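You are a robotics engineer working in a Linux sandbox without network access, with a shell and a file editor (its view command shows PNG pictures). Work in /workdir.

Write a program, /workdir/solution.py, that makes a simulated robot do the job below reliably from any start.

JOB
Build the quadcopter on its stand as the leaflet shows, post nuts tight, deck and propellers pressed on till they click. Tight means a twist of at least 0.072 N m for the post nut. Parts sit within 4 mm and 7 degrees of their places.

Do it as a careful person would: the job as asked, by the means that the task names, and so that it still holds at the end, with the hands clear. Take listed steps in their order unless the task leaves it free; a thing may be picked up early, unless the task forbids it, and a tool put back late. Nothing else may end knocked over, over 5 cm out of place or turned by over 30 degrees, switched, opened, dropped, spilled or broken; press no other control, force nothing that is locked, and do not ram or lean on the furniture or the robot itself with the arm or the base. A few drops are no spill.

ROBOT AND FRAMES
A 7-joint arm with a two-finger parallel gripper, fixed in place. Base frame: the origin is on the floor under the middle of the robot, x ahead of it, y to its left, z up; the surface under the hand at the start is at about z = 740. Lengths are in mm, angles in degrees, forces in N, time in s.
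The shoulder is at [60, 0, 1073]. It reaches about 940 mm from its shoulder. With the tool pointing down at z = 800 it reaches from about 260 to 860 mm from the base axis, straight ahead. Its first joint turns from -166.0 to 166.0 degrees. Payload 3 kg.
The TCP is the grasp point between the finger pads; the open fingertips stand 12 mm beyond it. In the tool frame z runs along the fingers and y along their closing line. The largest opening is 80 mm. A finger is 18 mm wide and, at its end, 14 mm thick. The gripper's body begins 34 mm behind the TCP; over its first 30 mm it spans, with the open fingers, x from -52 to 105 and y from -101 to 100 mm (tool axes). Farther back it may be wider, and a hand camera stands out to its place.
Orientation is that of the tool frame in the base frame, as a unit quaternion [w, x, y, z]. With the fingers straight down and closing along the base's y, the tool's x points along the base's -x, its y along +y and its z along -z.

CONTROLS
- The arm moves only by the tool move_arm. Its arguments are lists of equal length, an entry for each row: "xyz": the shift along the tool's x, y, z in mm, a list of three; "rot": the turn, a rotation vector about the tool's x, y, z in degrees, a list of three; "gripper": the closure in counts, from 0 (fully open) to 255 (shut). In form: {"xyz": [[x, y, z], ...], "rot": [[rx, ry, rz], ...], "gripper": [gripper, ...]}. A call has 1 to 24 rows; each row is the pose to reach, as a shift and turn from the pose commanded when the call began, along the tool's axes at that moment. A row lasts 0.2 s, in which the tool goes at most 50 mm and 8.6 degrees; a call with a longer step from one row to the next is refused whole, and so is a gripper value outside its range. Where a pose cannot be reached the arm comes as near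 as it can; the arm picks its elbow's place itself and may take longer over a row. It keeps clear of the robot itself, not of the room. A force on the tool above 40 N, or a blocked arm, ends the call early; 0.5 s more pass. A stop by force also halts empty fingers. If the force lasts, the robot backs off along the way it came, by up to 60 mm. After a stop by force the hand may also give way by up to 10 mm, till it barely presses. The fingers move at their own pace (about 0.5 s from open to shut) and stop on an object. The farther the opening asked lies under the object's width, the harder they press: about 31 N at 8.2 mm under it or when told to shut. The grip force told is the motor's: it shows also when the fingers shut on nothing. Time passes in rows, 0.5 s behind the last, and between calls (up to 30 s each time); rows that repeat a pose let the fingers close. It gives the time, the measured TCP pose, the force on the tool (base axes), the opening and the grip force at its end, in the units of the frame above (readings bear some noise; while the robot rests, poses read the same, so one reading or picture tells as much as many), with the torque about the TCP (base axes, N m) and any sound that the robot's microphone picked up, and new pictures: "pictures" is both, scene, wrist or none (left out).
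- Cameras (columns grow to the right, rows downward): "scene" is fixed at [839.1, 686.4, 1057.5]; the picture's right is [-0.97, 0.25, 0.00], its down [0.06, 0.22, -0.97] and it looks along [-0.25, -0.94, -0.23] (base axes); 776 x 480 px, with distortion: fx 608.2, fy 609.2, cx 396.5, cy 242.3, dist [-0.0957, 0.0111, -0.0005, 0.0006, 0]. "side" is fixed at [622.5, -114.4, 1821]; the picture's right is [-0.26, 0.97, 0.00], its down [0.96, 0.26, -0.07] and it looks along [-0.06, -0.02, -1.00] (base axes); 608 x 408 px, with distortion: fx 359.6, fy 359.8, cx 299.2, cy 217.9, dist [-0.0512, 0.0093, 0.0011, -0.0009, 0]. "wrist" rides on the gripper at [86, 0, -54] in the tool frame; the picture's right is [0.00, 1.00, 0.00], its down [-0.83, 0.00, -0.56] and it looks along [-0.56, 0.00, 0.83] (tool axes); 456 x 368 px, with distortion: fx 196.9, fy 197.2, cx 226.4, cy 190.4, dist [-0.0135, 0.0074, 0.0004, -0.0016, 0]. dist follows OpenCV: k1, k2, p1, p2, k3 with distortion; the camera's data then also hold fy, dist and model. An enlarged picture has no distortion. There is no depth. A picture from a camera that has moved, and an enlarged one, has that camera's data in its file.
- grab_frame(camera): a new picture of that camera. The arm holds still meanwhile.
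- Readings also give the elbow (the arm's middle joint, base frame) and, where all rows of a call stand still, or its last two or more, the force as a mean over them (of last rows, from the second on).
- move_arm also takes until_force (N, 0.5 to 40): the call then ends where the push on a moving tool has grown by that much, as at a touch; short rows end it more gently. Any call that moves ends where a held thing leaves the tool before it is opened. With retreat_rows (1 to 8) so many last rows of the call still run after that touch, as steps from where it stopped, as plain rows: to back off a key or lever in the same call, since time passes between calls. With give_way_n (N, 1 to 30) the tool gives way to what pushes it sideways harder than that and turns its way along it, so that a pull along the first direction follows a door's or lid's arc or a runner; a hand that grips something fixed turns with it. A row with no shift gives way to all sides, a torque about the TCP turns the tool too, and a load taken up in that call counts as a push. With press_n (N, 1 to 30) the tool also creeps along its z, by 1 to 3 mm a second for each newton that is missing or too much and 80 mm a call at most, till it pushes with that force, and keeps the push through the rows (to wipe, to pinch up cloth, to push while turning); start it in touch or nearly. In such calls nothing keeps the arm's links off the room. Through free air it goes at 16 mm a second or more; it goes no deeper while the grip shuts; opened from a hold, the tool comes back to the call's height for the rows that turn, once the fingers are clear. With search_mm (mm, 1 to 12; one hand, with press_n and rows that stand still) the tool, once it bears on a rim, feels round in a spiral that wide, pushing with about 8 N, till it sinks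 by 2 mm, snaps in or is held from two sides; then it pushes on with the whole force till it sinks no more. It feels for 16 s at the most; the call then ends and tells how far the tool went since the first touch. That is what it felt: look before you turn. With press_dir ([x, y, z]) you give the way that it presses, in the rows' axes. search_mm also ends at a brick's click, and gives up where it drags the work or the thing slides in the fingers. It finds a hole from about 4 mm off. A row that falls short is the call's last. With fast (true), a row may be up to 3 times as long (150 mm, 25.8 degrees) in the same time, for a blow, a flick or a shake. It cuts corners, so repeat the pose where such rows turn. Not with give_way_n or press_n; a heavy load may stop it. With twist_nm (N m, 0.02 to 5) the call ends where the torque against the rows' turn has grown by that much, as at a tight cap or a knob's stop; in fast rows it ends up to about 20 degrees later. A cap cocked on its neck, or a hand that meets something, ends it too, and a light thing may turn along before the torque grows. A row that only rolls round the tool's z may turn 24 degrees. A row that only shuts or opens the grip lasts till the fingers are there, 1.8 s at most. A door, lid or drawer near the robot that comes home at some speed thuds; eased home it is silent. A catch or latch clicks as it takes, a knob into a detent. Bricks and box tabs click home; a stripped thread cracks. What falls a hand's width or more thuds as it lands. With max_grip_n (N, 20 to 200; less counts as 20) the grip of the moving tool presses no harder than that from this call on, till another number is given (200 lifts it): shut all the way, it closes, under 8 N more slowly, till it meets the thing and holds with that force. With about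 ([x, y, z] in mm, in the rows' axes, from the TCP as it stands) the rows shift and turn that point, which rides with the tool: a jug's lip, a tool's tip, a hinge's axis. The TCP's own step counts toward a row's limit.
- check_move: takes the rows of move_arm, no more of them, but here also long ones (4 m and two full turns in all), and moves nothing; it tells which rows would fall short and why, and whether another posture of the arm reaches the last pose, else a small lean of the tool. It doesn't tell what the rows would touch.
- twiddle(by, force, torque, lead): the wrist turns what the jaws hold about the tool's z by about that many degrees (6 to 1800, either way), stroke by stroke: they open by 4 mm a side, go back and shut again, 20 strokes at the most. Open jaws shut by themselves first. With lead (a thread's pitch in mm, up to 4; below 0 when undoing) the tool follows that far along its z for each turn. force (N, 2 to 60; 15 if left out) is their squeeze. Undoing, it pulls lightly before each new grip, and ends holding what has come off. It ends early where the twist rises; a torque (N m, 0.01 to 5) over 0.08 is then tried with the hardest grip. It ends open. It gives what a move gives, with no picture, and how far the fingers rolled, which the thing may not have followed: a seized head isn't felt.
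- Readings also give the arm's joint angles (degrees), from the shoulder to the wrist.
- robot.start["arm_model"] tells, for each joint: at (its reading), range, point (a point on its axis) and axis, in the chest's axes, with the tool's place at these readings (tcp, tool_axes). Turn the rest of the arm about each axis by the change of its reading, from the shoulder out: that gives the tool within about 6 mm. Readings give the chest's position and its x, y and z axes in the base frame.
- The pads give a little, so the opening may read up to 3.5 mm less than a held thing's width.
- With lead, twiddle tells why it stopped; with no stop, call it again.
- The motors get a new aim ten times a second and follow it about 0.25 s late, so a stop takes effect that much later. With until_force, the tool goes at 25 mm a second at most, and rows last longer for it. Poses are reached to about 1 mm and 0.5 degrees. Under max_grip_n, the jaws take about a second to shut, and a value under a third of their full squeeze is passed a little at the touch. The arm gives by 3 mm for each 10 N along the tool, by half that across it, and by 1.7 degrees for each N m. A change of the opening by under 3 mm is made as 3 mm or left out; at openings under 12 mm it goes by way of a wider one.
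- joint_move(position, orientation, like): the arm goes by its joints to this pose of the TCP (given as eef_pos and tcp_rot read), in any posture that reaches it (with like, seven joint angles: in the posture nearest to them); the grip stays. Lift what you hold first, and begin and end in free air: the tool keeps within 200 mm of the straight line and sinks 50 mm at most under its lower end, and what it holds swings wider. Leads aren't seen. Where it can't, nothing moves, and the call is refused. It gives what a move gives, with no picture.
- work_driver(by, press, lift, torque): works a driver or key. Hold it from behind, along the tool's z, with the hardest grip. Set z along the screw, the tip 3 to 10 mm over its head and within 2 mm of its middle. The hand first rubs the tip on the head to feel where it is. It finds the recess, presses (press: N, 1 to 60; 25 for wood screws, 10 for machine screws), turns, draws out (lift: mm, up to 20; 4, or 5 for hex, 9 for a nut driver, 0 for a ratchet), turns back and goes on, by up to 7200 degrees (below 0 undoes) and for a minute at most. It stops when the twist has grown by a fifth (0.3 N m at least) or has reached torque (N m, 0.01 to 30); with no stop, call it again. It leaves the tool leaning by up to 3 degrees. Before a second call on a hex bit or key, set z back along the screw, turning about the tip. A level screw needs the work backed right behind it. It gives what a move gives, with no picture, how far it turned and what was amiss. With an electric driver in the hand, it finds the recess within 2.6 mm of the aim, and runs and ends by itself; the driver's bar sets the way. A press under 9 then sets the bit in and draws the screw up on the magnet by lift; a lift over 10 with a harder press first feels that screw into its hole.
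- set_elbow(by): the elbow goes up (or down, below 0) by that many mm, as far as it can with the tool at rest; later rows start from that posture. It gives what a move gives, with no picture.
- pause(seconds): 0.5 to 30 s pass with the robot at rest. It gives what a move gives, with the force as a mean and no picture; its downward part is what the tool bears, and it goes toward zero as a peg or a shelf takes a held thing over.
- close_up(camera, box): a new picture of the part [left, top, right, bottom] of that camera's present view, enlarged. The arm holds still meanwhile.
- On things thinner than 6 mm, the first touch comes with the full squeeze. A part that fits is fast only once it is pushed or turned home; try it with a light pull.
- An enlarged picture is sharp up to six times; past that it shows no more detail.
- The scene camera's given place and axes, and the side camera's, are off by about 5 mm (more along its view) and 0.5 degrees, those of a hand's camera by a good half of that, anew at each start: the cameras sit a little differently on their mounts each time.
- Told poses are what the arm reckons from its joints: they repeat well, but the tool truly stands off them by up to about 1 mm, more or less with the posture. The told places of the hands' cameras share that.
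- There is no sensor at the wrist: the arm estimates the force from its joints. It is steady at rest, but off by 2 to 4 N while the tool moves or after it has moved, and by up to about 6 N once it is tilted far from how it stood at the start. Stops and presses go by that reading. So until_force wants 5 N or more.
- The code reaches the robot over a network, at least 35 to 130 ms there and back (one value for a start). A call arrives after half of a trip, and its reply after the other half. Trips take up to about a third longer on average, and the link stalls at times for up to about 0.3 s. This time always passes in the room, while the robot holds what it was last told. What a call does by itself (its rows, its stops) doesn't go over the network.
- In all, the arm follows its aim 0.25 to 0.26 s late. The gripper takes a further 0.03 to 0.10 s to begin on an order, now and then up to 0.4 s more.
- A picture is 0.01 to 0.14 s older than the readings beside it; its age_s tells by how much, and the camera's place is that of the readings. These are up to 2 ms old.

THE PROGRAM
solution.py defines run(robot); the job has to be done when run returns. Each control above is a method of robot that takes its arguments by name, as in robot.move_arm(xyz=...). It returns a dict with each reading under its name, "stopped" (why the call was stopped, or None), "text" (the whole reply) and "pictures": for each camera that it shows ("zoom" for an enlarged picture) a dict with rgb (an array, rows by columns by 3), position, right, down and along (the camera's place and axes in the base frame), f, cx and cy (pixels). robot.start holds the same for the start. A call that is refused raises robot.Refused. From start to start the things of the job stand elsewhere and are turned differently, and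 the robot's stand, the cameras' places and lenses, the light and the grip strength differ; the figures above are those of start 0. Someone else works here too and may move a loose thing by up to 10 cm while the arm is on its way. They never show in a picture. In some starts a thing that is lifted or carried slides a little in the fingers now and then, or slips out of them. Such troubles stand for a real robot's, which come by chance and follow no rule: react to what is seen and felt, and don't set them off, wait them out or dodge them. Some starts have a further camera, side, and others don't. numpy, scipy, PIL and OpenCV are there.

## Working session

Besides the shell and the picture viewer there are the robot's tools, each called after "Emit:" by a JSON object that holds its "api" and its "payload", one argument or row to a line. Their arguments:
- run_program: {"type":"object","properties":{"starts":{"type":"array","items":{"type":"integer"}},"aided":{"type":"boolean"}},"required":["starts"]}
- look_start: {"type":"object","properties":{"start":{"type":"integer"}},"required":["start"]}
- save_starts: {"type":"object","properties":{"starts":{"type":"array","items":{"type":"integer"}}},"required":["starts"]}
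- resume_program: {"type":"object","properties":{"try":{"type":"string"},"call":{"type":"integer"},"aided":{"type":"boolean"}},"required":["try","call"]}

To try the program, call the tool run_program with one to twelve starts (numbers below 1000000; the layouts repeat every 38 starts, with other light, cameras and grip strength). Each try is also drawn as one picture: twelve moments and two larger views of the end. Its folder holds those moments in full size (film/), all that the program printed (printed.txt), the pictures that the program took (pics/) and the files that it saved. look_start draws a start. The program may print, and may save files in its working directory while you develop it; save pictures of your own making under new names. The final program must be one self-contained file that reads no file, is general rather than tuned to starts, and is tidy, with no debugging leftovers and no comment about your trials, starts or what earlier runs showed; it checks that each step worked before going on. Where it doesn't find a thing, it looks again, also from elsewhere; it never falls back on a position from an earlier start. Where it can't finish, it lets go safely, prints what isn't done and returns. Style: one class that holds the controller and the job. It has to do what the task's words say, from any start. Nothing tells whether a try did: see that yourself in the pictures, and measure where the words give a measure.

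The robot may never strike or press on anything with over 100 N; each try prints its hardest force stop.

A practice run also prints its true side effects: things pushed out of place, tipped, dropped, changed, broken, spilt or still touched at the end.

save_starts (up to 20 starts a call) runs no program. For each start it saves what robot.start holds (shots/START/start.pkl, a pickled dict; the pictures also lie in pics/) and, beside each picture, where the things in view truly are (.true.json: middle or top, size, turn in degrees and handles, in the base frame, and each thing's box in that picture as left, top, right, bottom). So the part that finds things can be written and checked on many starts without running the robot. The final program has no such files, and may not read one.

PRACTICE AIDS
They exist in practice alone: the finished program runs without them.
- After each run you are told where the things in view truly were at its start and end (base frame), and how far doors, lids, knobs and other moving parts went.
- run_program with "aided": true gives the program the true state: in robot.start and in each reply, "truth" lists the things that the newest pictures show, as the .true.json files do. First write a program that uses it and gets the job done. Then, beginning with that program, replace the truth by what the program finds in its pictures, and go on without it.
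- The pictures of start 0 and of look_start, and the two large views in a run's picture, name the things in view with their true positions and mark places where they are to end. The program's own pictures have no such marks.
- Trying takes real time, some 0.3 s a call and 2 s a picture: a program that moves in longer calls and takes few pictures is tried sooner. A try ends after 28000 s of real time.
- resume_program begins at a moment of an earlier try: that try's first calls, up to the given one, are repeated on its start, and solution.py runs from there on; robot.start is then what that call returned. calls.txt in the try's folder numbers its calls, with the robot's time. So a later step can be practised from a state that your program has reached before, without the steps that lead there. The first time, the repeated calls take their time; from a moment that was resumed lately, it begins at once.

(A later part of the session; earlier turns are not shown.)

```bash
cd /workdir; sed -n 1,375p dev/p2.py
```

```text
# ---------------------------------------------------------------- the robot and the kit

TABLE = 740.0
DOWN = pose(pitch=180)
TIP = np.array([0.0, 0.0, 12.0])
MAT_COLOUR = np.array([130.0, 152.0, 170.0])
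# The cells of the bench's map, and the middles of the pictures that cover it, in the stand's axes (x to its front).
CELL = 4.0
GRID = np.mgrid[-560:400:CELL, -660:660:CELL, 0:1].transpose(1, 2, 3, 0)[:, :, 0]
OVERVIEW = np.array([(90, -310), (90, 0), (90, 310), (-160, 310), (-160, 0), (-160, -310)])

# Ranges of hue, saturation and value once the picture is balanced on the blue mat.
COLOURS = {
    "red": [((342, 373), (0.33, 1), (45, 999))],
    "orange": [((13, 32), (0.6, 1), (100, 999))],
    "brass": [((36, 70), (0.55, 1), (35, 999)), ((45, 70), (0.25, 1), (50, 999))],
    "wood": [((24, 50), (0.28, 0.64), (70, 999))],
    "green": [((105, 163), (0.27, 1), (35, 999))],
    "teal": [((165, 197), (0.4, 1), (35, 999))],
    "blue": [((214, 250), (0.4, 1), (45, 999))],
    "mat": [((180, 240), (0.08, 0.5), (55, 999))],
    "table": [((20, 58), (0.2, 0.85), (40, 999))],
    "white": [((0, 360), (0, 0.11), (135, 999)), ((0, 120), (0, 0.2), (135, 999))],
    "grey": [((0, 360), (0, 0.25), (45, 135))],
    "black": [((0, 360), (0, 0.26), (0, 104)), ((0, 360), (0, 0.14), (0, 140)), ((0, 360), (0, 1), (0, 34))],
    "steel": [((0, 360), (0, 0.16), (0, 999))],
    "label": [((0, 360), (0, 0.17), (0, 999)), ((0, 360), (0, 0.3), (0, 70))],
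}

# The hand without its fingers, as boxes (x0, x1, y0, y1, z0, z1) in the tool's axes.
HAND = np.array([(-24, 24, -102, 102, -60, -34), (-32, 32, -104, 104, -115, -50), (-53, -24, -21, 21, -90, -44),
                 (70, 108, -16, 16, -90, -49), (24, 80, -8, 8, -105, -62), (-50, 50, -50, 50, -270, -100),
                 (-88, 0, -88, 45, -160, -108)], float)
HAND_CORNERS = np.array([corner for sides in HAND.reshape(-1, 3, 2) for corner in itertools.product(*sides)])

# An upright nut's pose in the axes of one that lies on its side.
NUT_ON_SIDE = pose(z=7, pitch=90) @ pose(z=-8)
SHAPES = {"plate": plate_shape(), "red arm": arm_shape("red"), "black arm": arm_shape("black"),
          "power board": power_shape(), "nut": nut_shape(), "lying nut": moved(NUT_ON_SIDE, nut_shape()),
          "camera": camera_shape(), "autopilot": autopilot_shape(), "deck": deck_shape(), "battery": battery_shape(),
          "white propeller": propeller_shape("white", -1), "orange propeller": propeller_shape("orange", 1)}
COUNTS = {"red arm": 2, "black arm": 2, "nut": 4, "lying nut": 4, "white propeller": 2, "orange propeller": 2}

# For each part, by the last word of its name: the grips to fit it with, and further ones that only serve to shift it.
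ROUND, LEANS = range(0, 360, 30), (0, 15, -15, 30, -28, 42)
GRIPS = {
    "plate": grips(55.8, (-3, 0.2), (0, 12, -12, 24, -24), leans=LEANS),
    "arm": grips(14.2, (1.2,), leans=LEANS),
    "board": crosswise(grips(53.9, (-2.5, 0.2), (0, 8, -8))),
    "nut": grips(14, (4,), yaws=ROUND),
    "lying nut": grips(14, (0.8,), (4,), (0,), (45,)),
    "camera": grips(19.1, (10.2,)),
    "autopilot": crosswise(grips(53.8, (-2.5, 0.2), (0, 8, -8))),
    "deck": grips(33.6, (5.2,)),
    "battery": grips(26.2, (13.6,), (0, 10, -10)) + grips(59.4, (13.6,), yaws=SIDES),
    "propeller": grips(14, (2,), leans=(0, 15, -15, 30)),
}
SHIFTS = {
    "plate": (grips(55.8, (-3, 0.2), (0, 24, -24, 45, -45), leans=LEANS)
              + crosswise(grips(44.1, (6,), (20, -20), leans=LEANS))
              + grips(27.4, (4.5,), (48,), leans=LEANS) + grips(27.4, (4.5,), (48,), SIDES, LEANS)),
    "arm": grips(27.2, (8,), (54.9,), ROUND, LEANS) + grips(14.2, (0.8,), leans=LEANS),
    "board": grips(53.9, (-2.5, 0.2), yaws=QUARTERS, leans=LEANS),
    "nut": grips(14, (4, 9), yaws=ROUND, leans=LEANS),
    "lying nut": grips(14, (1.5, 4), (0, -5, 5), leans=LEANS) + grips(28.1, (1.5, 4), (6,), SIDES, LEANS),
    "camera": grips(19.1, (6, 13), leans=LEANS) + grips(28, (9,), (4.5,), SIDES, LEANS),
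    "autopilot": grips(53.8, (-2.5, 0.2), yaws=QUARTERS, leans=LEANS),
    "deck": grips(33.6, (5.2,), (0, 15, -15), leans=LEANS) + grips(67.4, (2,), yaws=SIDES, leans=LEANS),
    "battery": grips(26.2, (10,), (0, 15, -15), leans=LEANS) + grips(59.4, (12,), yaws=SIDES, leans=LEANS),
    "propeller": grips(14, (2, 5), leans=LEANS) + grips(14, (7.9,)),
}

# How far above its seat a part first meets its guides.
ENTRY = {"plate": 7, "arm": 16, "board": 12, "nut": 9, "camera": 8.5, "autopilot": 12, "deck": 5, "battery": 12.5,
         "propeller": 8.5}
# How far above its seat a first touch may leave a part, and from how high it may be let go.
SHORT = {"nut": 6.6, "deck": 3.2, "propeller": 4.5}
DROP = {"arm": 4.5}
# How far the hand stays above a grip or a seat on its way there, and the heights over the table at which it may travel.
HOVER = 45.0
LEVELS = (0, 75, 90, 110, 140, 170, 250, 330)
# The height of the face on which a part is pressed home.
PRESS_FACE = {"deck": 3.5, "propeller": 13.6}
# The twists asked of a nut, call by call: 0.072 N m is tight, and a weak grip may slip at the higher ones.
TWISTS = (0.1, 0.1, 0.1, 0.09, 0.082)
# The pitch of the posts' thread, and the least turn that runs a nut down.
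PITCH, RUN_DOWN = 0.7, 1700
# Ways to look at a spot, as (slant of the line of sight, lean of the tool), and first guesses of how a part may lie.
AIMS = [(3, 15), (15, 10), (28, 0), (38, 0), (38, -15), (50, -25)]
LIES = [np.eye(4), pose(z=10), pose(z=5, roll=12), pose(z=5, roll=-12), pose(z=5, pitch=8), pose(z=5, pitch=-8),
        pose(z=3, roll=25), pose(z=3, roll=-25)]


def family(kind):
    return kind if kind in GRIPS else kind.split()[-1]


def guises(kind):
    """The kinds under which a part may be seen."""
    return ("lying nut", "nut") if kind.endswith("nut") else (kind,)


class Setback(Exception):
    """A step did not work out."""


class Refusal(Setback):
    """The robot would not carry out an order."""


class Stuck(Exception):
    """The job cannot go on."""


class QuadcopterBuilder:
    """The controller of the arm and its camera, and the job."""

    def __init__(self, robot):
        self.robot = robot
        start = robot.start
        self.note(start)
        self.opening = 80.0
        arm = start["arm_model"]
        self.arm = {key: np.array(arm[key], float) for key in ("at", "range", "point", "axis")}
        self.arm["axis"] /= norm(self.arm["axis"], axis=1)[:, None]
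        self.arm["point"] += start["chest position"]
        self.arm["tool"] = self.frame(np.add(arm["tcp"], start["chest position"]), arm["tool_axes"])
        self.shoulder = self.arm["point"][0]
        wide = start["pictures"]["wrist"]
        self.wide = {"f": wide["f"], "centre": np.array([wide["cx"], wide["cy"]]), "size": wide["rgb"].shape[1::-1]}
        self.eye = inv(self.tool) @ self.frame(wide["position"], [wide[k] for k in ("right", "down", "along")])
        self.mount = np.eye(4)
        self.gains = np.ones(3)
        self.models = {kind: model_of(shape) for kind, shape in SHAPES.items()}
        self.models["stand"] = model_of(stand_shape(), 3.0)
        self.patterns = {kind: pattern_of(shape, 2.0) for kind, shape in SHAPES.items()}
        self.patterns["stand"] = pattern_of(stand_shape(), 5.0)
        self.models["stack"] = model_of(plate_shape() + around(QUARTERS, moved(pose(20, 20, 10), nut_shape())))
        self.models["leaflet"] = model_of(bar([(0, 0), (-185, 0), (-185, 260)], 210, None), 6.0)
        self.models["pads"] = pads_model()
        self.stand = None
        self.table = TABLE
        self.scenery = np.zeros((0, 3))
        self.regions = {}
        self.leaflet = None
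        self.loose = []
        self.built = []
        self.held = None
        self.clicked = False
        self.balked = []
        self.offsets = itertools.cycle([(0, 0), (-40, 50), (30, -50)])

    # ------------------------------------------------------------ kinematics

    @staticmethod
    def frame(position, axes):
        T = np.eye(4)
        T[:3, :3], T[:3, 3] = Rotation.from_matrix(np.array(axes, float).T).as_matrix(), position
        return T

    def forward(self, joints):
        """The tool's pose, and a point and the axis of each joint."""
        T, points, axes = np.eye(4), [], []
        for point, axis, angle in zip(self.arm["point"], self.arm["axis"], np.radians(joints - self.arm["at"])):
            points.append(apply(T, point))
            axes.append(T[:3, :3] @ axis)
            turn = np.eye(4)
            turn[:3, :3] = cv2.Rodrigues(axis * angle)[0]
            turn[:3, 3] = point - turn[:3, :3] @ point
            T = T @ turn
        return T @ self.arm["tool"], np.array(points), np.array(axes)

    def bearing(self, point):
        return np.degrees(np.arctan2(point[1] - self.shoulder[1], point[0] - self.shoulder[0]))

    def posture(self, goal, seed=None, spare=1.0):
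        """Joint angles with the elbow up that reach a pose and keep off the joints' limits, or None."""
        low, high = (self.arm["range"] + spare * np.array([8, 6, 8, 4, 12, 8, 10])[:, None] * (1, -1)).T
        middle, free = (low[6] + high[6]) / 2, [0, 1, 3, 4, 5, 6]
        bearing = self.bearing(apply(goal, (0, 0, -200)))
        joints = np.array([bearing, 20, 0, 110, 0, 50, bearing - yaw_of(goal)]) if seed is None else seed.copy()
        for _ in range(25):
            T, points, axes = self.forward(joints)
            miss = np.r_[goal[:3, 3] - T[:3, 3], 300 * cv2.Rodrigues(goal[:3, :3] @ T[:3, :3].T)[0].ravel()]
            if norm(miss) < 0.3:
                if seed is None:
                    joints[6] = middle + wrap(joints[6] - middle)
                return joints if np.all((joints > low) & (joints < high)) else None
            J = np.c_[np.cross(axes, T[:3, 3] - points), 300 * axes].T[:, free]
            step = np.degrees(np.linalg.solve(J.T @ J + 100 * np.eye(6), J.T @ miss))
            joints[free] += step * min(1.0, 25 / np.abs(step).max())
        return None

    # ------------------------------------------------------------ room for the hand

    def obstacles(self, but=None):
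        """Points on everything that the hand must keep off."""
        things = self.loose + self.built + ([] if self.stand is None else [{"kind": "stand", "pose": self.stand}])
        return np.vstack([self.scenery] + [self.cloud(thing) for thing in things if thing is not but])

    def room(self, tool, opening, cloud, carried=False, fingers=True):
        """The gap between the hand at a pose and the nearest of some points; below zero where they meet."""
        half = opening / 2
        boxes = [HAND]
        if fingers:
            for y0, y1, x, z0, z1 in ((0, 14, 9, -34, 12), (0, 20, 10.5, -34, -6), (0, 26, 10.5, -34, -14)):
                boxes.append([(-x, x, half + y0, half + y1, z0, z1), (-x, x, -half - y1, -half - y0, z0, z1)])
        if carried and self.held:
            corners = apply(self.held["pose"], self.models[self.held["kind"]]["corners"])
            boxes.append([np.c_[corners.min(0), corners.max(0)].ravel()])
        boxes = np.vstack(boxes).reshape(-1, 3, 2)
        local = apply(inv(tool), cloud)
        gap = 30.0
        local = local[np.all((local > boxes[..., 0].min(0) - gap) & (local < boxes[..., 1].max(0) + gap), axis=1)]
        for sides in boxes:
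            near = local[local[:, 2] < sides[2, 1] + gap]
            beyond = np.maximum(sides[:, 0] - near, near - sides[:, 1])
            gap = (norm(np.maximum(beyond, 0), axis=1) + np.minimum(beyond.max(1), 0)).min(initial=gap)
        return min(gap, apply(tool, HAND_CORNERS)[:, 2].min() - self.table)

    # ------------------------------------------------------------ motion

    def note(self, reply):
        """Keep the readings of a reply."""
        w, x, y, z = reply["tcp_rot"]
        self.tool = self.frame(reply["eef_pos"], Rotation.from_quat([x, y, z, w]).as_matrix().T)
        self.joints = np.array(reply["joint angles"], float)
        self.width = reply["gripper_width"]
        self.force = np.array(reply["wrist_force"], float)
        self.rested = False
        return reply

    def command(self, name, **arguments):
        """Give an order and keep the readings. Notices a catch that takes or pops, and a part that gets away."""
        try:
            reply = self.note(getattr(self.robot, name)(**arguments))
        except self.robot.Refused as why:
            raise Refusal(f"an order was refused: {why}")
        heard = str(reply.get("heard"))
        self.clicked = (self.clicked or "snap" in heard or "click" in heard) and "pop" not in heard
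        if self.held and ("left the tool" in str(reply["stopped"]) or self.width < self.held["width"] - 5):
            held, self.held = self.held, None
            place = self.tool @ held["pose"]
            self.loose.append({"kind": held["kind"], "pose": pose(*place[:2, 3], self.table, yaw_of(place))})
            self.jaws(min(80.0, held["width"] + 5))
            raise Setback(f"the {held['kind']} slipped out of the fingers")
        return reply

    def rows(self, steps, **options):
        """One call of move_arm, through shifts and turns in the tool's axes."""
        closure = int(round(np.clip(255 * (1 - self.opening / 80), 0, 255)))
        steps = np.array(steps, float)
        return self.command("move_arm", xyz=steps[:, :3].tolist(), rot=steps[:, 3:].tolist(),
                            gripper=[closure] * len(steps), **options)

    def glide(self, goal, stride=35.0, **options):
        """Go to a pose along a straight line. With a force limit the move may end at a touch."""
        while True:
            step = step_of(inv(self.tool) @ goal)
            count = int(max(norm(step[:3]) / stride, norm(step[3:]) / 7)) + 1
            reply = self.rows([step * (k + 1) / count for k in range(min(count, 24))], **options)
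            if reply["stopped"] and "until_force" not in options:
                raise Setback("a move was stopped: " + reply["stopped"])
            if count <= 24 or reply["stopped"]:
                return reply

    def settle(self, goal, within=0.25):
        """Go to a pose and take out what is left of the error."""
        for _ in range(4):
            self.glide(goal, 20.0)
            miss = step_of(inv(self.tool) @ goal)
            if norm(miss[:3]) < within and norm(miss[3:]) < within:
                return
        if norm(miss[:3]) > 2 or norm(miss[3:]) > 2:
            raise Setback("the arm does not reach a pose")

    def jaws(self, opening):
        """Open or shut the fingers; once more if a force halts them."""
        if opening != self.opening:
            self.opening = opening
            if self.rows([np.zeros(6)] * 3)["stopped"] and opening > 0:
                self.rows([np.zeros(6)] * 3)

    def swing(self, joints):
        """Go to a posture by the joints, in pieces that stay near a straight line; short ones with a part in hand."""
        first = self.joints.copy()
        pieces = int(np.abs(joints - first)[:6].max() / (25 if self.held else 50)) + 1
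        for k in range(1, pieces + 1):
            aim = first + (joints - first) * k / pieces
            T = self.forward(aim)[0]
            x, y, z, w = Rotation.from_matrix(T[:3, :3]).as_quat()
            reply = self.command("joint_move", position=T[:3, 3].tolist(), orientation=[w, x, y, z], like=aim.tolist())
            if reply["stopped"]:
                raise Setback("a move was stopped: " + reply["stopped"])

    def is_clear(self, stops, cloud):
        """Whether the hand and what it holds keep well off some points on the way through some postures."""
        way = (joints for a, b in zip(stops, stops[1:])
               for joints in np.linspace(a, b, int(np.abs(b - a).max() / 6) + 3)[1:])
        return all(self.room(self.forward(joints)[0], self.width, cloud, carried=True) > 22 for joints in way)

    def travel(self, goal):
        """Go to a pose in free air by the lowest way that is clear; failing that, with the arm drawn up between."""
        cloud = self.obstacles()
        for detour, level in itertools.product((False, True), LEVELS):
            start, end = (raised(T, max(0, self.table + level - T[2, 3])) for T in (self.tool, goal))
            first, last = self.posture(start, self.joints, 0.3), self.posture(end, None, 0.3)
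            if first is None:
                start, first = self.tool, self.joints
            if last is None:
                continue
            drawn_up = [np.array([joints[0], 0, 0, 110, 0, 70, joints[6]]) for joints in (first, last) if detour]
            if self.is_clear([first, *drawn_up, last], cloud):
                with contextlib.suppress(Refusal):
                    if start[2, 3] > self.tool[2, 3] + 1:
                        self.glide(start)
                    for joints in [*drawn_up, last]:
                        self.swing(joints)
                    if end[2, 3] > goal[2, 3] + 1:
                        self.glide(goal)
                    return
        raise Setback("no clear way to a pose")

    # ------------------------------------------------------------ pictures

    def shoot(self, points=None, margin=0.0):
        """An enlarged picture from the hand camera of the space around some points, or of its whole view."""
        if not self.rested:
            self.command("pause", seconds=1.0)
            self.rested = True
        size = np.array(self.wide["size"], float)
        middle, half = size / 2, size / 2
        if points is not None:
            local = apply(inv(self.tool @ self.eye @ self.mount), np.atleast_2d(points))
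            pixels, spread = project(self.wide, local), margin * self.wide["f"] / np.maximum(local[:, 2:], 30)
            low, high = np.clip((pixels - spread).min(0), 0, size), np.clip((pixels + spread).max(0), 0, size)
            half = size / 2 * max(((high - low) / size).max(), 1 / 6)
            middle = np.clip((low + high) / 2, half, size - half)
        corners = [int(v) for v in (*(middle - half), *(middle + half))]
        picture = self.robot.close_up(camera="wrist", box=corners)["pictures"]["zoom"]
        told = self.frame(picture["position"], [picture[k] for k in ("right", "down", "along")])
        reading, self.tool = self.tool, told @ inv(self.eye)
        smooth = cv2.GaussianBlur(picture["rgb"].astype(np.float32), (0, 0), 0.7)
        held = [{**self.held, "pose": self.tool @ self.held["pose"]}] if self.held else []
        return {"smooth": smooth, "tone": np.log(smooth + 25), "told": told, "f": picture["f"], "masks": {},
                "centre": np.array([picture["cx"], picture["cy"]]), "tool": self.tool, "reading": reading,
                "width": self.width, "held": held}

    def viewpoint(self, point, distance, yaw, slant, lean=0.0):
        """The tool pose from which the camera sees a point at a distance and slant, with the tool leaning so."""
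        tool = pose(yaw=yaw, pitch=lean) @ DOWN
        sight = apply(pose(yaw=yaw, pitch=-slant), (0, 0, -distance))
        tool[:3, 3] = np.asarray(point) - sight - tool[:3, :3] @ self.eye[:3, 3]
        return tool

    def look_down(self, point, distance, aims, away=0):
        """Bring the camera over a point by the first (slant, lean) aim that has room, turning by about an angle."""
        cloud = self.obstacles()
        turns = sorted(range(-180, 180, 30), key=lambda turn: abs(abs(turn) - away))
        for (slant, lean), turn in itertools.product(aims, turns):
            tool = self.viewpoint(point, distance, yaw_of(self.tool) + turn, slant, lean)
            joints = self.posture(tool) if self.room(tool, self.width, cloud, carried=True) > 25 else None
            if joints is not None and abs(joints[6] - self.joints[6]) < 200:
                return self.travel(tool)
        raise Setback("no place to look from")

    def balance(self, view):
        """Set the colour gains so that the mat, the bluest large thing in a picture, has its known colour."""
        pixels = view["smooth"][::3, ::3].reshape(-1, 3)
        pixels = pixels[pixels.min(1) > 60]
        if len(pixels) > 500:
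            order = np.argsort(pixels[:, 2] / pixels[:, 0])
            self.gains = MAT_COLOUR / np.median(pixels[order[int(0.75 * len(order)):int(0.95 * len(order))]], axis=0)
```

```bash
cd /workdir; sed -n 1,290p dev/p4.py
```

```text
    # ------------------------------------------------------------ measuring parts

    def corners(self, thing):
        return apply(thing["pose"], self.models[thing["kind"]]["corners"])

    def middle(self, thing):
        return apply(thing["pose"], self.models[thing["kind"]]["middle"])

    def apart(self, thing, other):
        return norm(self.middle(thing) - self.middle(other))

    def neighbours(self, thing):
        """The known things that may hide some of a thing."""
        return [other for other in self.loose + self.built if other is not thing and self.apart(thing, other) < 130]

    def forget(self, thing):
        self.loose = [other for other in self.loose if other is not thing]

    def sight(self, thing):
        """Look down on a loose part; if it has been moved, find it by its colours. Returns a picture of it."""
        expected, model = self.middle(thing), self.models[thing["kind"]]
        others = [other for other in self.loose if other is not thing]
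        for aims, away in ((AIMS, 0), (AIMS[2:], 90)):
            self.look_down(expected, 220, aims, away)
            view = self.shoot(self.corners(thing), 14)
            place, shown = self.fit(model, thing["pose"], [view], (4, 4, 1, 1, 1, 4), (4, 3, 2, 1.4, 1, 0.7))
            if shown > 0.75:
                thing["pose"] = place
                return view
            view = self.shoot(expected, 150)
            found = [{"kind": kind, "pose": T, "score": score} for kind in guises(thing["kind"])
                     for score, T in self.spot(kind, view, lambda p: norm(p - expected, axis=1) < 170, 3,
                                               others + self.built + [self.leaflet]) if score > 0.35]
            found = [item for item in found if all(self.apart(item, other) > 14 for other in others)]
            if shown > 0.55:
                found.append({"kind": thing["kind"], "pose": place, "score": shown})
            if found:
                thing.update(max(found, key=lambda item: item["score"] - norm(self.middle(item) - expected) / 900))
                if norm(self.middle(thing) - expected) > 40:
                    self.look_down(self.middle(thing), 220, aims)
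                return self.shoot(self.corners(thing), 14)
        self.forget(thing)
        raise Setback(f"the {thing['kind']} is not where it was")

    def locate(self, thing):
        """Look at a loose part from two sides, and measure it and what is around it."""
        views = [self.sight(thing)]
        self.look_down(self.middle(thing), 190, AIMS[2:], away=70)
        views.append(self.shoot(self.corners(thing), 14))
        if not self.measure(thing, views):
            self.forget(thing)
            raise Setback(f"the {thing['kind']} does not look as it should")
        self.mend_map(thing, views)

    def measure(self, thing, views):
        """Fit a loose part to pictures: it may lie flat, on a block, or aslant. Tells whether they show it."""
        centre = self.middle(thing)
        places = [(kind, place) for kind in guises(thing["kind"])
                  for _, place in self.spot(kind, views[0], lambda p: norm(p - centre, axis=1) < 70, 1)]
        guesses = [(thing["kind"], thing["pose"])] + [(kind, T @ lie) for lie in LIES for kind, T in places]
        blockers, best = [other for other in self.built if self.apart(thing, other) < 130], (0.0, None, None)
        for kind, guess in guesses:
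            T, shown = self.fit(self.models[kind], guess, views, (4, 4, 6, 6, 6, 5), (4, 3, 2, 1.4, 1, 0.7, 0.5),
                                blockers)
            best = max(best, (shown, kind, T), key=lambda item: item[0])
            if shown > 0.88:
                break
        shown, kind, T = best
        if shown < 0.55:
            return False
        model = self.models[kind]
        if kind == "lying nut":
            T = T @ pose(z=7) @ pose(roll=-np.degrees(np.arctan2(T[2, 1], T[2, 2]))) @ pose(z=-7)
        if slant_of(T[:3, 2]) < 4:
            level = pose(*T[:3, 3], yaw_of(T))
            level, fine = self.fit(model, level, views, (1, 1, 1, 0, 0, 1), (1.5, 1, 0.7, 0.5), blockers)
            T = level if fine > shown - 0.06 else T
        sunk = self.table - 0.6 - apply(T, model["corners"])[:, 2].min()
        if sunk > 0:
            T = self.fit(model, raised(T, sunk), views, (2, 2, 0, 0, 0, 1), (2.5, 1.5, 1), blockers)[0]
        thing.update(kind=kind, pose=T)
        return True

    def lookup(self, view, image, points):
        """Which of some points a picture shows on the set pixels of an image."""
        pixels = project(view, apply(inv(view["told"] @ self.mount), points)).astype(np.float32)
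        return cv2.remap(image.astype(np.uint8), pixels, None, cv2.INTER_NEAREST) > 0

    def mend_map(self, thing, views):
        """Correct the scenery around a part by close pictures: drop what they see through, add wooden blocks."""
        middle = self.middle(thing)
        cells = np.mgrid[-90:90:2, -90:90:2, 0:1].T[0] + (*middle[:2], self.table + 10)
        alike = [other for other in self.loose + self.built
                 if {"brass", "orange"} & set(self.patterns[other["kind"]]["groups"])]
        alike.append({"kind": "stand", "pose": self.stand})
        wood = self.within(grown(self.regions["mat"], -3), cells)
        for view in views:
            wood &= self.lookup(view, (self.mask(view, "table") > 0.5) & ~grown(self.outline(view, alike), 4), cells)
            empty = grown(self.bare(view)[0] | grown(self.outline(view, [thing]), 3), -round(view["f"] / 80))
            gone = norm(self.scenery - middle, axis=1) < 90
            if gone.any():
                gone[gone] = self.lookup(view, empty, self.scenery[None, gone])[0]
            self.scenery = self.scenery[~gone]
        wood = binary_opening(wood, np.ones((3, 3)))
        self.scenery = np.vstack([self.scenery, cells[wood & ~grown(wood, -2)] - (0, 0, 1)])

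    def check_held(self):
        """Measure where the part sits in the fingers, as it may slide or turn. Tells whether it was found there."""
        held, model = self.held, self.models[self.held["kind"]]
        view = {**self.shoot(apply(self.tool @ held["pose"], model["corners"]), 8), "held": []}
        blockers = self.neighbours({**held, "pose": self.tool @ held["pose"]})
        mix = (held["pose"][:3, :3] ** 2).T
        slack = lambda *sizes: np.sqrt(np.r_[mix @ np.square(sizes[:3]), mix @ np.square(sizes[3:])])
        T, shown = self.fit(model, view["tool"] @ held["pose"], [view], slack(1, 1, 0.3, 0.5, 0.7, 1.5),
                            (1.5, 1, 0.7, 0.5, 0.35), blockers)
        slides = [pose(x, 0, z + 6, 0, turn) @ pose(z=-6) @ held["pose"]
                  for x, z, turn in itertools.product((0, -3, 3), (0, 3.5), (0, -6, 6, -14, 14, -26, 26))]
        twists = [pose(z=6, roll=roll) @ pose(z=-6) @ held["pose"] @ pose(yaw=yaw)
                  for roll, yaw in itertools.product((0, -3.5, 3.5), (0, -6, 6, -13, 13, -21, 21, -30, 30))]
        for enough, guesses, sizes in ((0.75, slides, (3, 1, 3, 0.5, 8, 1.5)), (0.66, twists, (2, 1, 2, 3, 4, 4))):
            if shown < enough:
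                other = self.best_fit(model, [view["tool"] @ guess for guess in guesses], [view], slack(*sizes),
                                      (3, 2, 1.4, 1, 0.7, 0.5, 0.35), blockers)
                T, shown = other if other[1] > shown + 0.12 else (T, shown)
        if shown > 0.45:
            held["pose"] = inv(view["tool"]) @ T
        return shown > 0.45

    # ------------------------------------------------------------ taking and setting down

    def ease(self, tool, opening, cloud):
        """The room that the hand has on its way down to a pose; -1 if it cannot get there."""
        tips = apply(tool, [(x, y * (opening / 2 + 14), 12) for x in (-9, 9) for y in (-1, 1)])
        if tips[:, 2].min() < self.table - 0.8 or self.room(tool, opening, cloud[:400]) < 0:
            return -1.0
        room = min(self.room(tool, opening, cloud), self.room(tool, opening, cloud, fingers=False) - 3)
        for height in np.linspace(0, HOVER, 3 + int(slant_of(tool[:3, 2]) / 4))[1:]:
            if room > 0:
                room = min(room, self.room(raised(tool, height), opening, cloud))
        joints = self.posture(tool) if room > 0 else None
        for height, spare in ((HOVER, 1.0), (110, 0.4), (170, 0.4)):
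            joints = None if joints is None else self.posture(raised(tool, height), joints, spare)
        return -1.0 if joints is None else room

    def nearby(self, point, but=None):
        """The obstacles around a point, the nearest first."""
        cloud = self.obstacles(but)
        away = norm(cloud[:, :2] - point[:2], axis=1)
        return cloud[np.argsort(away)[:np.sum(away < 300)]]

    def has_balked(self, tool):
        """Whether the fingertips have been at about such a pose before, to no avail."""
        tip = apply(tool, TIP)
        return any(norm(apply(T, TIP) - tip) < 5 and abs(T[:3, 1] @ tool[:3, 1]) > 0.97 for T in self.balked)

    def bites(self, tool, width, own):
        """Whether both pads would close on a part's points, with the hand's body clear of them."""
        x, y, z = apply(inv(tool), own).T
        between = y[(np.abs(x) < 9.5) & (z > -5) & (z < 11)]
        return (min(between.max(initial=0), -between.min(initial=0)) > width / 2 - 4
                and self.room(tool, width, own, fingers=False) > 2)

    def choose_grip(self, thing, ways, fits=lambda grip, width: True):
        """The first of some grips that has good room around a part, else the one with most: (grip, width, opening)."""
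        cloud, own, best = self.nearby(self.middle(thing), thing), self.cloud(thing), (0.7, None)
        over = cKDTree(own[:, :2]).query(cloud[:, :2], distance_upper_bound=2.0)[1]
        if np.any(cloud[over < len(own), 2] > own[:, 2].max() + 4):
            return None
        for grip, width in ways:
            tool = thing["pose"] @ grip
            if self.has_balked(tool) or not self.bites(tool, width, own):
                continue
            for opening in (min(80, width + 10), width + 5):
                room = min(self.ease(tool, opening, cloud), 2.5)
                score = room + (opening - width - 5) / 5
                if room > 0.7 and score > best[0] and self.room(tool, opening, own) > 0.3 and fits(grip, width):
                    best = score, (grip, width, opening)
            if best[0] > 3.4:
                break
        return best[1]

    def descend(self, goal, force=8.0, stride=3.0):
        """Go down to a pose until a touch; one high up is tried again. Returns how far above it the tool has stayed."""
        left = np.inf
        for _ in range(4):
            stopped = self.glide(goal, stride, until_force=force)["stopped"]
            before, left = left, self.tool[2, 3] - goal[2, 3]
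            if left < (1.5 if stopped else 0.4) or before - left < 0.7:
                break
        return left

    def grasp(self, thing, grip, width, opening):
        """Take a part and lift it."""
        model = self.models[thing["kind"]]
        self.travel(raised(thing["pose"] @ grip, HOVER))
        self.jaws(opening)
        T, shown = self.fit(model, thing["pose"], [self.shoot(self.corners(thing), 8)], (2, 2, 0.15, 0, 0, 2),
                            (2.5, 1.7, 1.1, 0.7, 0.5), self.neighbours(thing))
        if shown < 0.5:
            raise Setback(f"the {thing['kind']} has moved")
        thing["pose"] = T
        self.settle(raised(T @ grip, max(8.0, self.corners(thing)[:, 2].max() + 14 - (T @ grip)[2, 3])))
        if self.descend(T @ grip) > 1.5:
            self.balked.append(T @ grip)
            raise Setback(f"the fingers met something beside the {thing['kind']}")
        self.jaws(0)
        if not -4 < self.width - width < 2.5:
            self.jaws(opening)
            raise Setback(f"the fingers did not get the {thing['kind']}")
        # The jaws centre and square the part; only the error along their faces remains.
        error = step_of(inv(self.tool) @ T @ grip) * (1, 0, 1, 0, 1, 0)
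        self.held = {"kind": thing["kind"], "width": self.width, "pose": nudge(error) @ inv(grip)}
        self.forget(thing)
        if T[2, 3] > self.table + 3:
            under = self.cloud(thing)
            under[:, 2] = self.table + 10
            self.scenery = np.vstack([self.scenery, under[norm(under[:, :2] - self.middle(thing)[:2], axis=1) < 28]])
        self.check_held()
        self.glide(raised(self.tool, HOVER), 15.0)

    def let_go(self, gap=3.5):
        """Open the fingers and lift them off the part. Returns it as a thing."""
        thing = {"kind": self.held["kind"], "pose": self.tool @ self.held["pose"]}
        opening, self.held = min(80.0, max(self.held["width"] + 1 + 2 * gap, self.width)), None
        self.jaws(opening)
        with contextlib.suppress(Setback):
            self.glide(raised(self.tool, HOVER), 15.0)
        return thing

    def free_spots(self):
        """Places on the mat within easy reach, the roomiest first."""
        cloud = self.obstacles()
        spots = apply(self.stand, GRID[::4, ::4][grown(self.regions["mat"], -6)[::4, ::4]])
        room = cKDTree(cloud[:, :2]).query(spots[:, :2])[0]
        reach = norm(spots[:, :2] - self.shoulder[:2], axis=1)
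        way = norm(spots - self.tool[:3, 3], axis=1)
        score = np.minimum(room, 90) - np.maximum(np.abs(reach - 530) - 170, 0) / 2 - 0.04 * way
        chosen = []
        for spot in spots[np.argsort(-score)]:
            if len(chosen) < 150 and all(norm(spot - other) > 20 for other in chosen):
                chosen.append(spot)
        return chosen

    def lowered(self, place, lean=None):
        """The tool's pose that sets the held part down on a place. With lean, the part comes down a little aslant."""
        inside = self.held["pose"]
        tool = place @ inv(inside)
        if lean is not None:
            tool = pose(yaw=yaw_of(tool), pitch=lean) @ DOWN
            tool[:3, 3] = place[:3, 3] - apply(tool, inside[:3, 3])
        low = min(apply(tool @ inside, self.models[self.held["kind"]]["corners"])[:, 2].min(),
                  apply(tool, [(-9, 0, 12), (9, 0, 12)])[:, 2].min() - 0.5)
        return raised(tool, self.table - low)

    def parking(self, wanted, leans):
        """A free place for the held part, best one where it can be taken as wanted, and the first lean that serves."""
        kind, spots, found = self.held["kind"], self.free_spots(), []
        tree = cKDTree(self.obstacles()[:, :2])
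        for lean, gap, spot, turn in itertools.product(leans, (16, 6), spots, sorted(range(-180, 180, 20), key=abs)):
            if len(found) > 200 or found and lean != found[0][1]:
                break
            place = pose(*spot, yaw_of(self.tool @ self.held["pose"]) + turn) @ pose(*-self.models[kind]["middle"][:2])
            thing = {"kind": kind, "pose": place}
            cloud = self.cloud(thing)
            if (tree.query(cloud[:, :2], distance_upper_bound=gap)[0].min() > gap
                    and self.within(self.regions["mat"], cloud).all()
                    and self.ease(self.lowered(place, lean), self.held["width"] + 9, self.nearby(spot)) > 3):
                found.append((thing, lean))
                if wanted(thing):
                    return thing, lean
        if not found:
            raise Setback(f"there is no free place for the {kind}")
        return found[0]

    def set_down(self, wanted=lambda thing: True, leans=()):
        """Put the held part on a free place of the mat; on another one if something is in the way. Returns it."""
        up = self.held["pose"][:3, 2]
        leans = leans or (None, np.clip(np.degrees(np.arctan2(up[0], -up[2])), -20, 35), 0)
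        for _ in range(3):
            thing, lean = self.parking(wanted, leans)
            self.travel(raised(self.lowered(thing["pose"], lean), HOVER))
            sure = self.check_held()
            if self.descend(raised(self.lowered(thing["pose"], lean), -0.3), 6.0, 2.0) < 4 or not sure:
                break
            self.scenery = np.vstack([self.scenery, self.cloud(thing)])
        self.let_go()
        self.loose.append(thing)
        return thing
```

```bash
cd /workdir; sed -n 291,520p dev/p4.py
```

```text
    def any_grip(self, thing):
        """A grip that serves to shift a part."""
        T, ways = thing["pose"], SHIFTS[family(thing["kind"])]
        level = inv(T) @ pose(*T[:3, 3], yaw_of(T))
        return self.choose_grip(thing, ways + [(level @ grip, width) for grip, width in ways if slant_of(T[:3, 2]) > 1])

    def slides(self, thing, cloud):
        """Shifts along the mat that take a part away from some points; the best ones first."""
        centre, own = self.middle(thing), self.cloud(thing)
        beside = cKDTree(cloud[cloud[:, 2] > self.table + 2])
        low = own[own[:, 2] < self.table + 9]
        gap = lambda way: beside.query((low if len(low) else own) + way)[0].min()
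        lengths = (22,) if thing["kind"] == "lying nut" else (22, 40, 60, 90)
        # A propeller rolls over unless it is slid about along its blades.
        turns = [turn for turn in range(0, 360, 15) if family(thing["kind"]) != "propeller" or (turn + 30) % 180 <= 60]
        ways = [apply(pose(yaw=yaw_of(thing["pose"]) + turn), (length, 0, 0)) for length in lengths for turn in turns]
        ways = [way for way in ways if min(gap(way * k) for k in np.linspace(0.15, 1, 12)) > min(gap(0), 4) - 0.5
                and self.within(grown(self.regions["table"], -8), centre + way)]
        ways.sort(key=lambda way: norm(way) / 3 - min(gap(way), 30))
        freeing = (way for way in ways if self.any_grip({**thing, "pose": pose(*way) @ thing["pose"]}))
        return list(itertools.islice(freeing, 6)) or ways[:12]

    def any_drag(self, thing):
        """A way to slide a part out of a place that is too tight to grip it, as (tool pose, shift); or None."""
        centre, own = self.middle(thing), self.cloud(thing)
        cloud = self.nearby(centre, thing)
        turns = (90, 270, 0, 180, 45, 135, 225, 315)
        for room, lean, way, turn in itertools.product((3, 0.7), (0, 15, 30), self.slides(thing, cloud), turns):
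            tool = pose(*centre, np.degrees(np.arctan2(way[1], way[0])) + turn, lean) @ DOWN @ pose(z=-12)
            while self.room(tool, 0, own) < 1.5:
                tool = raised(tool, 0.5)
            path = (pose(*way * k) @ raised(tool, -2) for k in np.linspace(0, 1, 5))
            if not self.has_balked(tool) and all(self.ease(T, 0, cloud) > room for T in path):
                return tool, way
        return None

    def drag(self, thing, tool, way):
        """Slide a part along under the shut fingertips."""
        self.balked.append(tool)
        self.travel(raised(tool, HOVER))
        self.jaws(0)
        if self.descend(raised(tool, -2.5), 6.0, 2.0) > 6:
            raise Setback(f"the fingers met something over the {thing['kind']}")
        step = np.r_[way @ tool[:3, :3], 0, 0, 0]
        shares = np.r_[np.zeros(5), np.linspace(0.1, 1, 14), 1, 1]
        self.rows([step * share for share in shares], press_n=7, press_dir=(-tool[2, :3]).tolist())
        self.glide(raised(self.tool, 8), 2.0)
        self.glide(raised(self.tool, HOVER), 15.0)
        self.jaws(80)
        thing["pose"] = pose(*way) @ thing["pose"]

    def shift(self, thing, wanted):
        """Bring a measured part nearer to a place where it can be taken as wanted. Returns it."""
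        if way := self.any_grip(thing):
            self.grasp(thing, *way)
            return self.set_down(wanted)
        if way := self.any_drag(thing):
            self.drag(thing, *way)
            return thing
        raise Setback(f"the fingers have no room at the {thing['kind']}")

    def is_astray(self, thing):
        """Whether a loose part has come to lie on the stand."""
        return np.abs(apply(inv(self.stand), self.middle(thing))[:2]).max() < 102

    def make_way(self, coming):
        """Move the loose parts that lie on the stand, or that the fingers could not get at once another is seated."""
        def free(thing, alone=False):
            loose, built = self.loose, self.built
            self.loose, self.built = [] if alone else loose, built + [coming]
            way = self.any_grip(thing)
            self.loose, self.built = loose, built
            return way is not None

        def must_go(thing):
            if self.is_astray(thing):
                return thing["kind"] not in guises(coming["kind"])
            return not free(thing) and (self.any_grip(thing) or not free(thing, alone=True) and self.any_drag(thing))

        for thing in list(self.loose):
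            stays = thing["kind"] in COUNTS or thing["kind"] != coming["kind"]
            if stays and self.apart(thing, coming) < 220 and must_go(thing):
                self.locate(thing)
                if must_go(thing):
                    self.shift(thing, free)

    def fetch(self, kind, seats):
        """Get a part of a kind into the fingers so that it can go to one of some seats. Returns that seat."""
        reached = {}

        def fits(grip, width):
            if id(grip) not in reached:
                reached[id(grip)] = self.seat_for(kind, grip, width, seats)
            return reached[id(grip)] is not None

        def plan(thing):
            if thing["kind"] == "lying nut":
                return self.choose_grip(thing, GRIPS["lying nut"])
            return self.choose_grip(thing, GRIPS[family(kind)], fits)

        def effort(thing):
            return not self.is_astray(thing), thing["kind"] != kind, not plan(thing), not self.any_grip(thing)

        if not any(thing["kind"] in guises(kind) for thing in self.loose):
            self.survey(guises(kind))
        things = [thing for thing in self.loose if thing["kind"] in guises(kind)]
        if not things:
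            raise Setback(f"no {kind} is to be seen")
        thing = min(things, key=effort)
        for _ in range(8):
            self.locate(thing)
            way = plan(thing)
            if way is None:
                thing = self.shift(thing, plan)
                continue
            self.grasp(thing, *way)
            if thing["kind"] == kind:
                return reached[id(way[0])]
            self.held.update(kind="nut", pose=self.held["pose"] @ NUT_ON_SIDE)
            thing = self.set_down(plan, leans=(-28, -22))
        raise Setback(f"the {kind} could not be taken")

    # ------------------------------------------------------------ fitting parts

    def clearance(self, kind, tool, width):
        """How far above a pose the fingers have room to let a part go; None if they have none."""
        cloud = self.nearby(tool[:3, 3])
        for room, height in itertools.product((1.2, 0.3), np.arange(0, DROP.get(family(kind), 0) + 0.1, 0.5)):
            if self.ease(raised(tool, height), width + 5, cloud) > room:
                return height
        return None

    def seat_for(self, kind, grip, width, seats):
        """The seat, as (base, offset), that the hand reaches best with a grip; None if it reaches none."""
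        choices = []
        for base, offset in seats:
            tool = base["pose"] @ offset @ grip
            joints = self.posture(tool)
            if joints is not None and self.clearance(kind, tool, width) is not None:
                choices.append((abs(joints[6] - self.arm["range"][6].mean()), base, offset))
        return min(choices, key=lambda item: item[0])[1:] if choices else None

    def remeasure(self, base, views):
        """Fit a part of the build to pictures anew. Tells whether they show it."""
        kind = base["kind"]
        if kind == "plate" and sum(thing["kind"] == "nut" for thing in self.built) == 4:
            kind = "stack"
        blockers = [thing for thing in self.built if thing is not base and (kind, thing["kind"]) != ("stack", "nut")]
        T, shown = self.fit(self.models[kind], base["pose"], views, (1, 1, 0.4, 0.1, 0.1, 1),
                            (2, 1.4, 1, 0.7, 0.5, 0.35), blockers)
        if shown > 0.45:
            base["pose"] = T
        return shown > 0.45

    def line_up(self, base, offset):
        """Bring the held part just over the height at which it enters its seat. Returns the tool's pose when seated."""
        kind = self.held["kind"]
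        entry = ENTRY[family(kind)]
        goal = lambda: base["pose"] @ offset @ inv(self.held["pose"])
        scene = np.vstack([apply(base["pose"] @ offset, self.models[kind]["corners"]), self.corners(base)])
        # A propeller's blade hides the motor from straight above, so the first look is from beside it.
        self.travel(raised(goal(), entry + 45) @ pose(y=28 if family(kind) == "propeller" else 0))
        for look in range(4):
            sure = look > 1 or self.check_held()
            seen = self.remeasure(base, [self.shoot(scene, 4)])
            if not look and not (sure and seen):
                raise Setback(f"the {base['kind'] if sure else kind} does not look as it should")
            miss = step_of(inv(self.tool) @ raised(goal(), entry + 3))
            if norm(miss[:2]) < 0.45 and abs(miss[2]) < 1.5 and norm(miss[3:]) < 0.6:
                break
            blocked = self.clearance(kind, raised(goal(), 1.0), self.held["width"] - 2) is None
            if blocked or kind == "nut" and not self.runs_true():
                raise Setback(f"the {kind} has slid in the fingers")
            self.glide(raised(goal(), entry + 3), 12.0)
        return goal()

    def runs_true(self):
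        """Whether the held nut sits on the axis about which the wrist turns."""
        return norm(self.held["pose"][:2, 3]) < 2.2 and slant_of(self.held["pose"][:3, 2]) < 4

    def push(self, force, count, **options):
        """Press straight down with a force for some rows, and ease off again."""
        self.rows([np.zeros(6)] * count, press_n=force, press_dir=(-self.tool[2, :3]).tolist(), **options)
        self.glide(raised(self.tool, 0.3 * max(self.force[2] - 4, 0)))

    def insert(self, base, offset):
        """Lower the held part into its seat. If it stays on the rim, line it up again and feel for the way in."""
        kind = self.held["kind"]
        for attempt in range(3):
            goal = self.line_up(base, offset)
            drop = self.clearance(kind, goal, self.held["width"])
            drop = DROP.get(family(kind), 0) if drop is None else drop
            short = goal[2, 3] + drop + SHORT.get(family(kind), 2.5)
            self.clicked = False
            self.descend(raised(goal, drop or -1.0), 7.0, 1.5)
            if attempt and self.tool[2, 3] > short and not drop:
                self.push(8, 3, search_mm=2.5)
            if self.tool[2, 3] < short or self.clicked:
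                return
            self.glide(raised(self.tool, ENTRY[family(kind)] + 10), 15.0)
        raise Setback(f"the {kind} does not go into its seat")

    def inspect(self, thing, seat):
        """Measure a part that has been let go at its seat, from two sides or more. Tells whether it sits there."""
        model = self.models[thing["kind"]]
        round_part = family(thing["kind"]) in ("nut", "propeller")
        guesses = ([np.eye(4), pose(z=4), pose(z=5, pitch=6), pose(z=5, pitch=-6)]
                   + [pose(x, y, 3) for x, y in ((5, 0), (-5, 0), (0, 5), (0, -5))]
                   + [pose(yaw=yaw) for yaw in (-5, 5, -11, 11, -18, 18) if round_part])
        views = [self.shoot(apply(seat, model["corners"]), 8)]
        for enough in (0.6, 0.55, 0.45):
            with contextlib.suppress(Setback):
                self.look_down(seat[:3, 3], 170, AIMS[1:], away=70)
                views.append(self.shoot(apply(seat, model["corners"]), 8))
            fits = [self.fit(model, seat @ guess, views, (2, 2, 2, 2, 2, 2), (2.5, 1.7, 1.1, 0.7, 0.5), self.built)
                    for guess in guesses]
            thing["pose"], shown = max(fits, key=lambda item: item[1] + 0.04 * (item is fits[0]))
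            off = step_of(inv(seat) @ thing["pose"])
            if shown > enough and norm(off[:2]) < 3 and abs(off[2]) < 3 and norm(off[3:5 if round_part else 6]) < 3.5:
                return True
        return False
```

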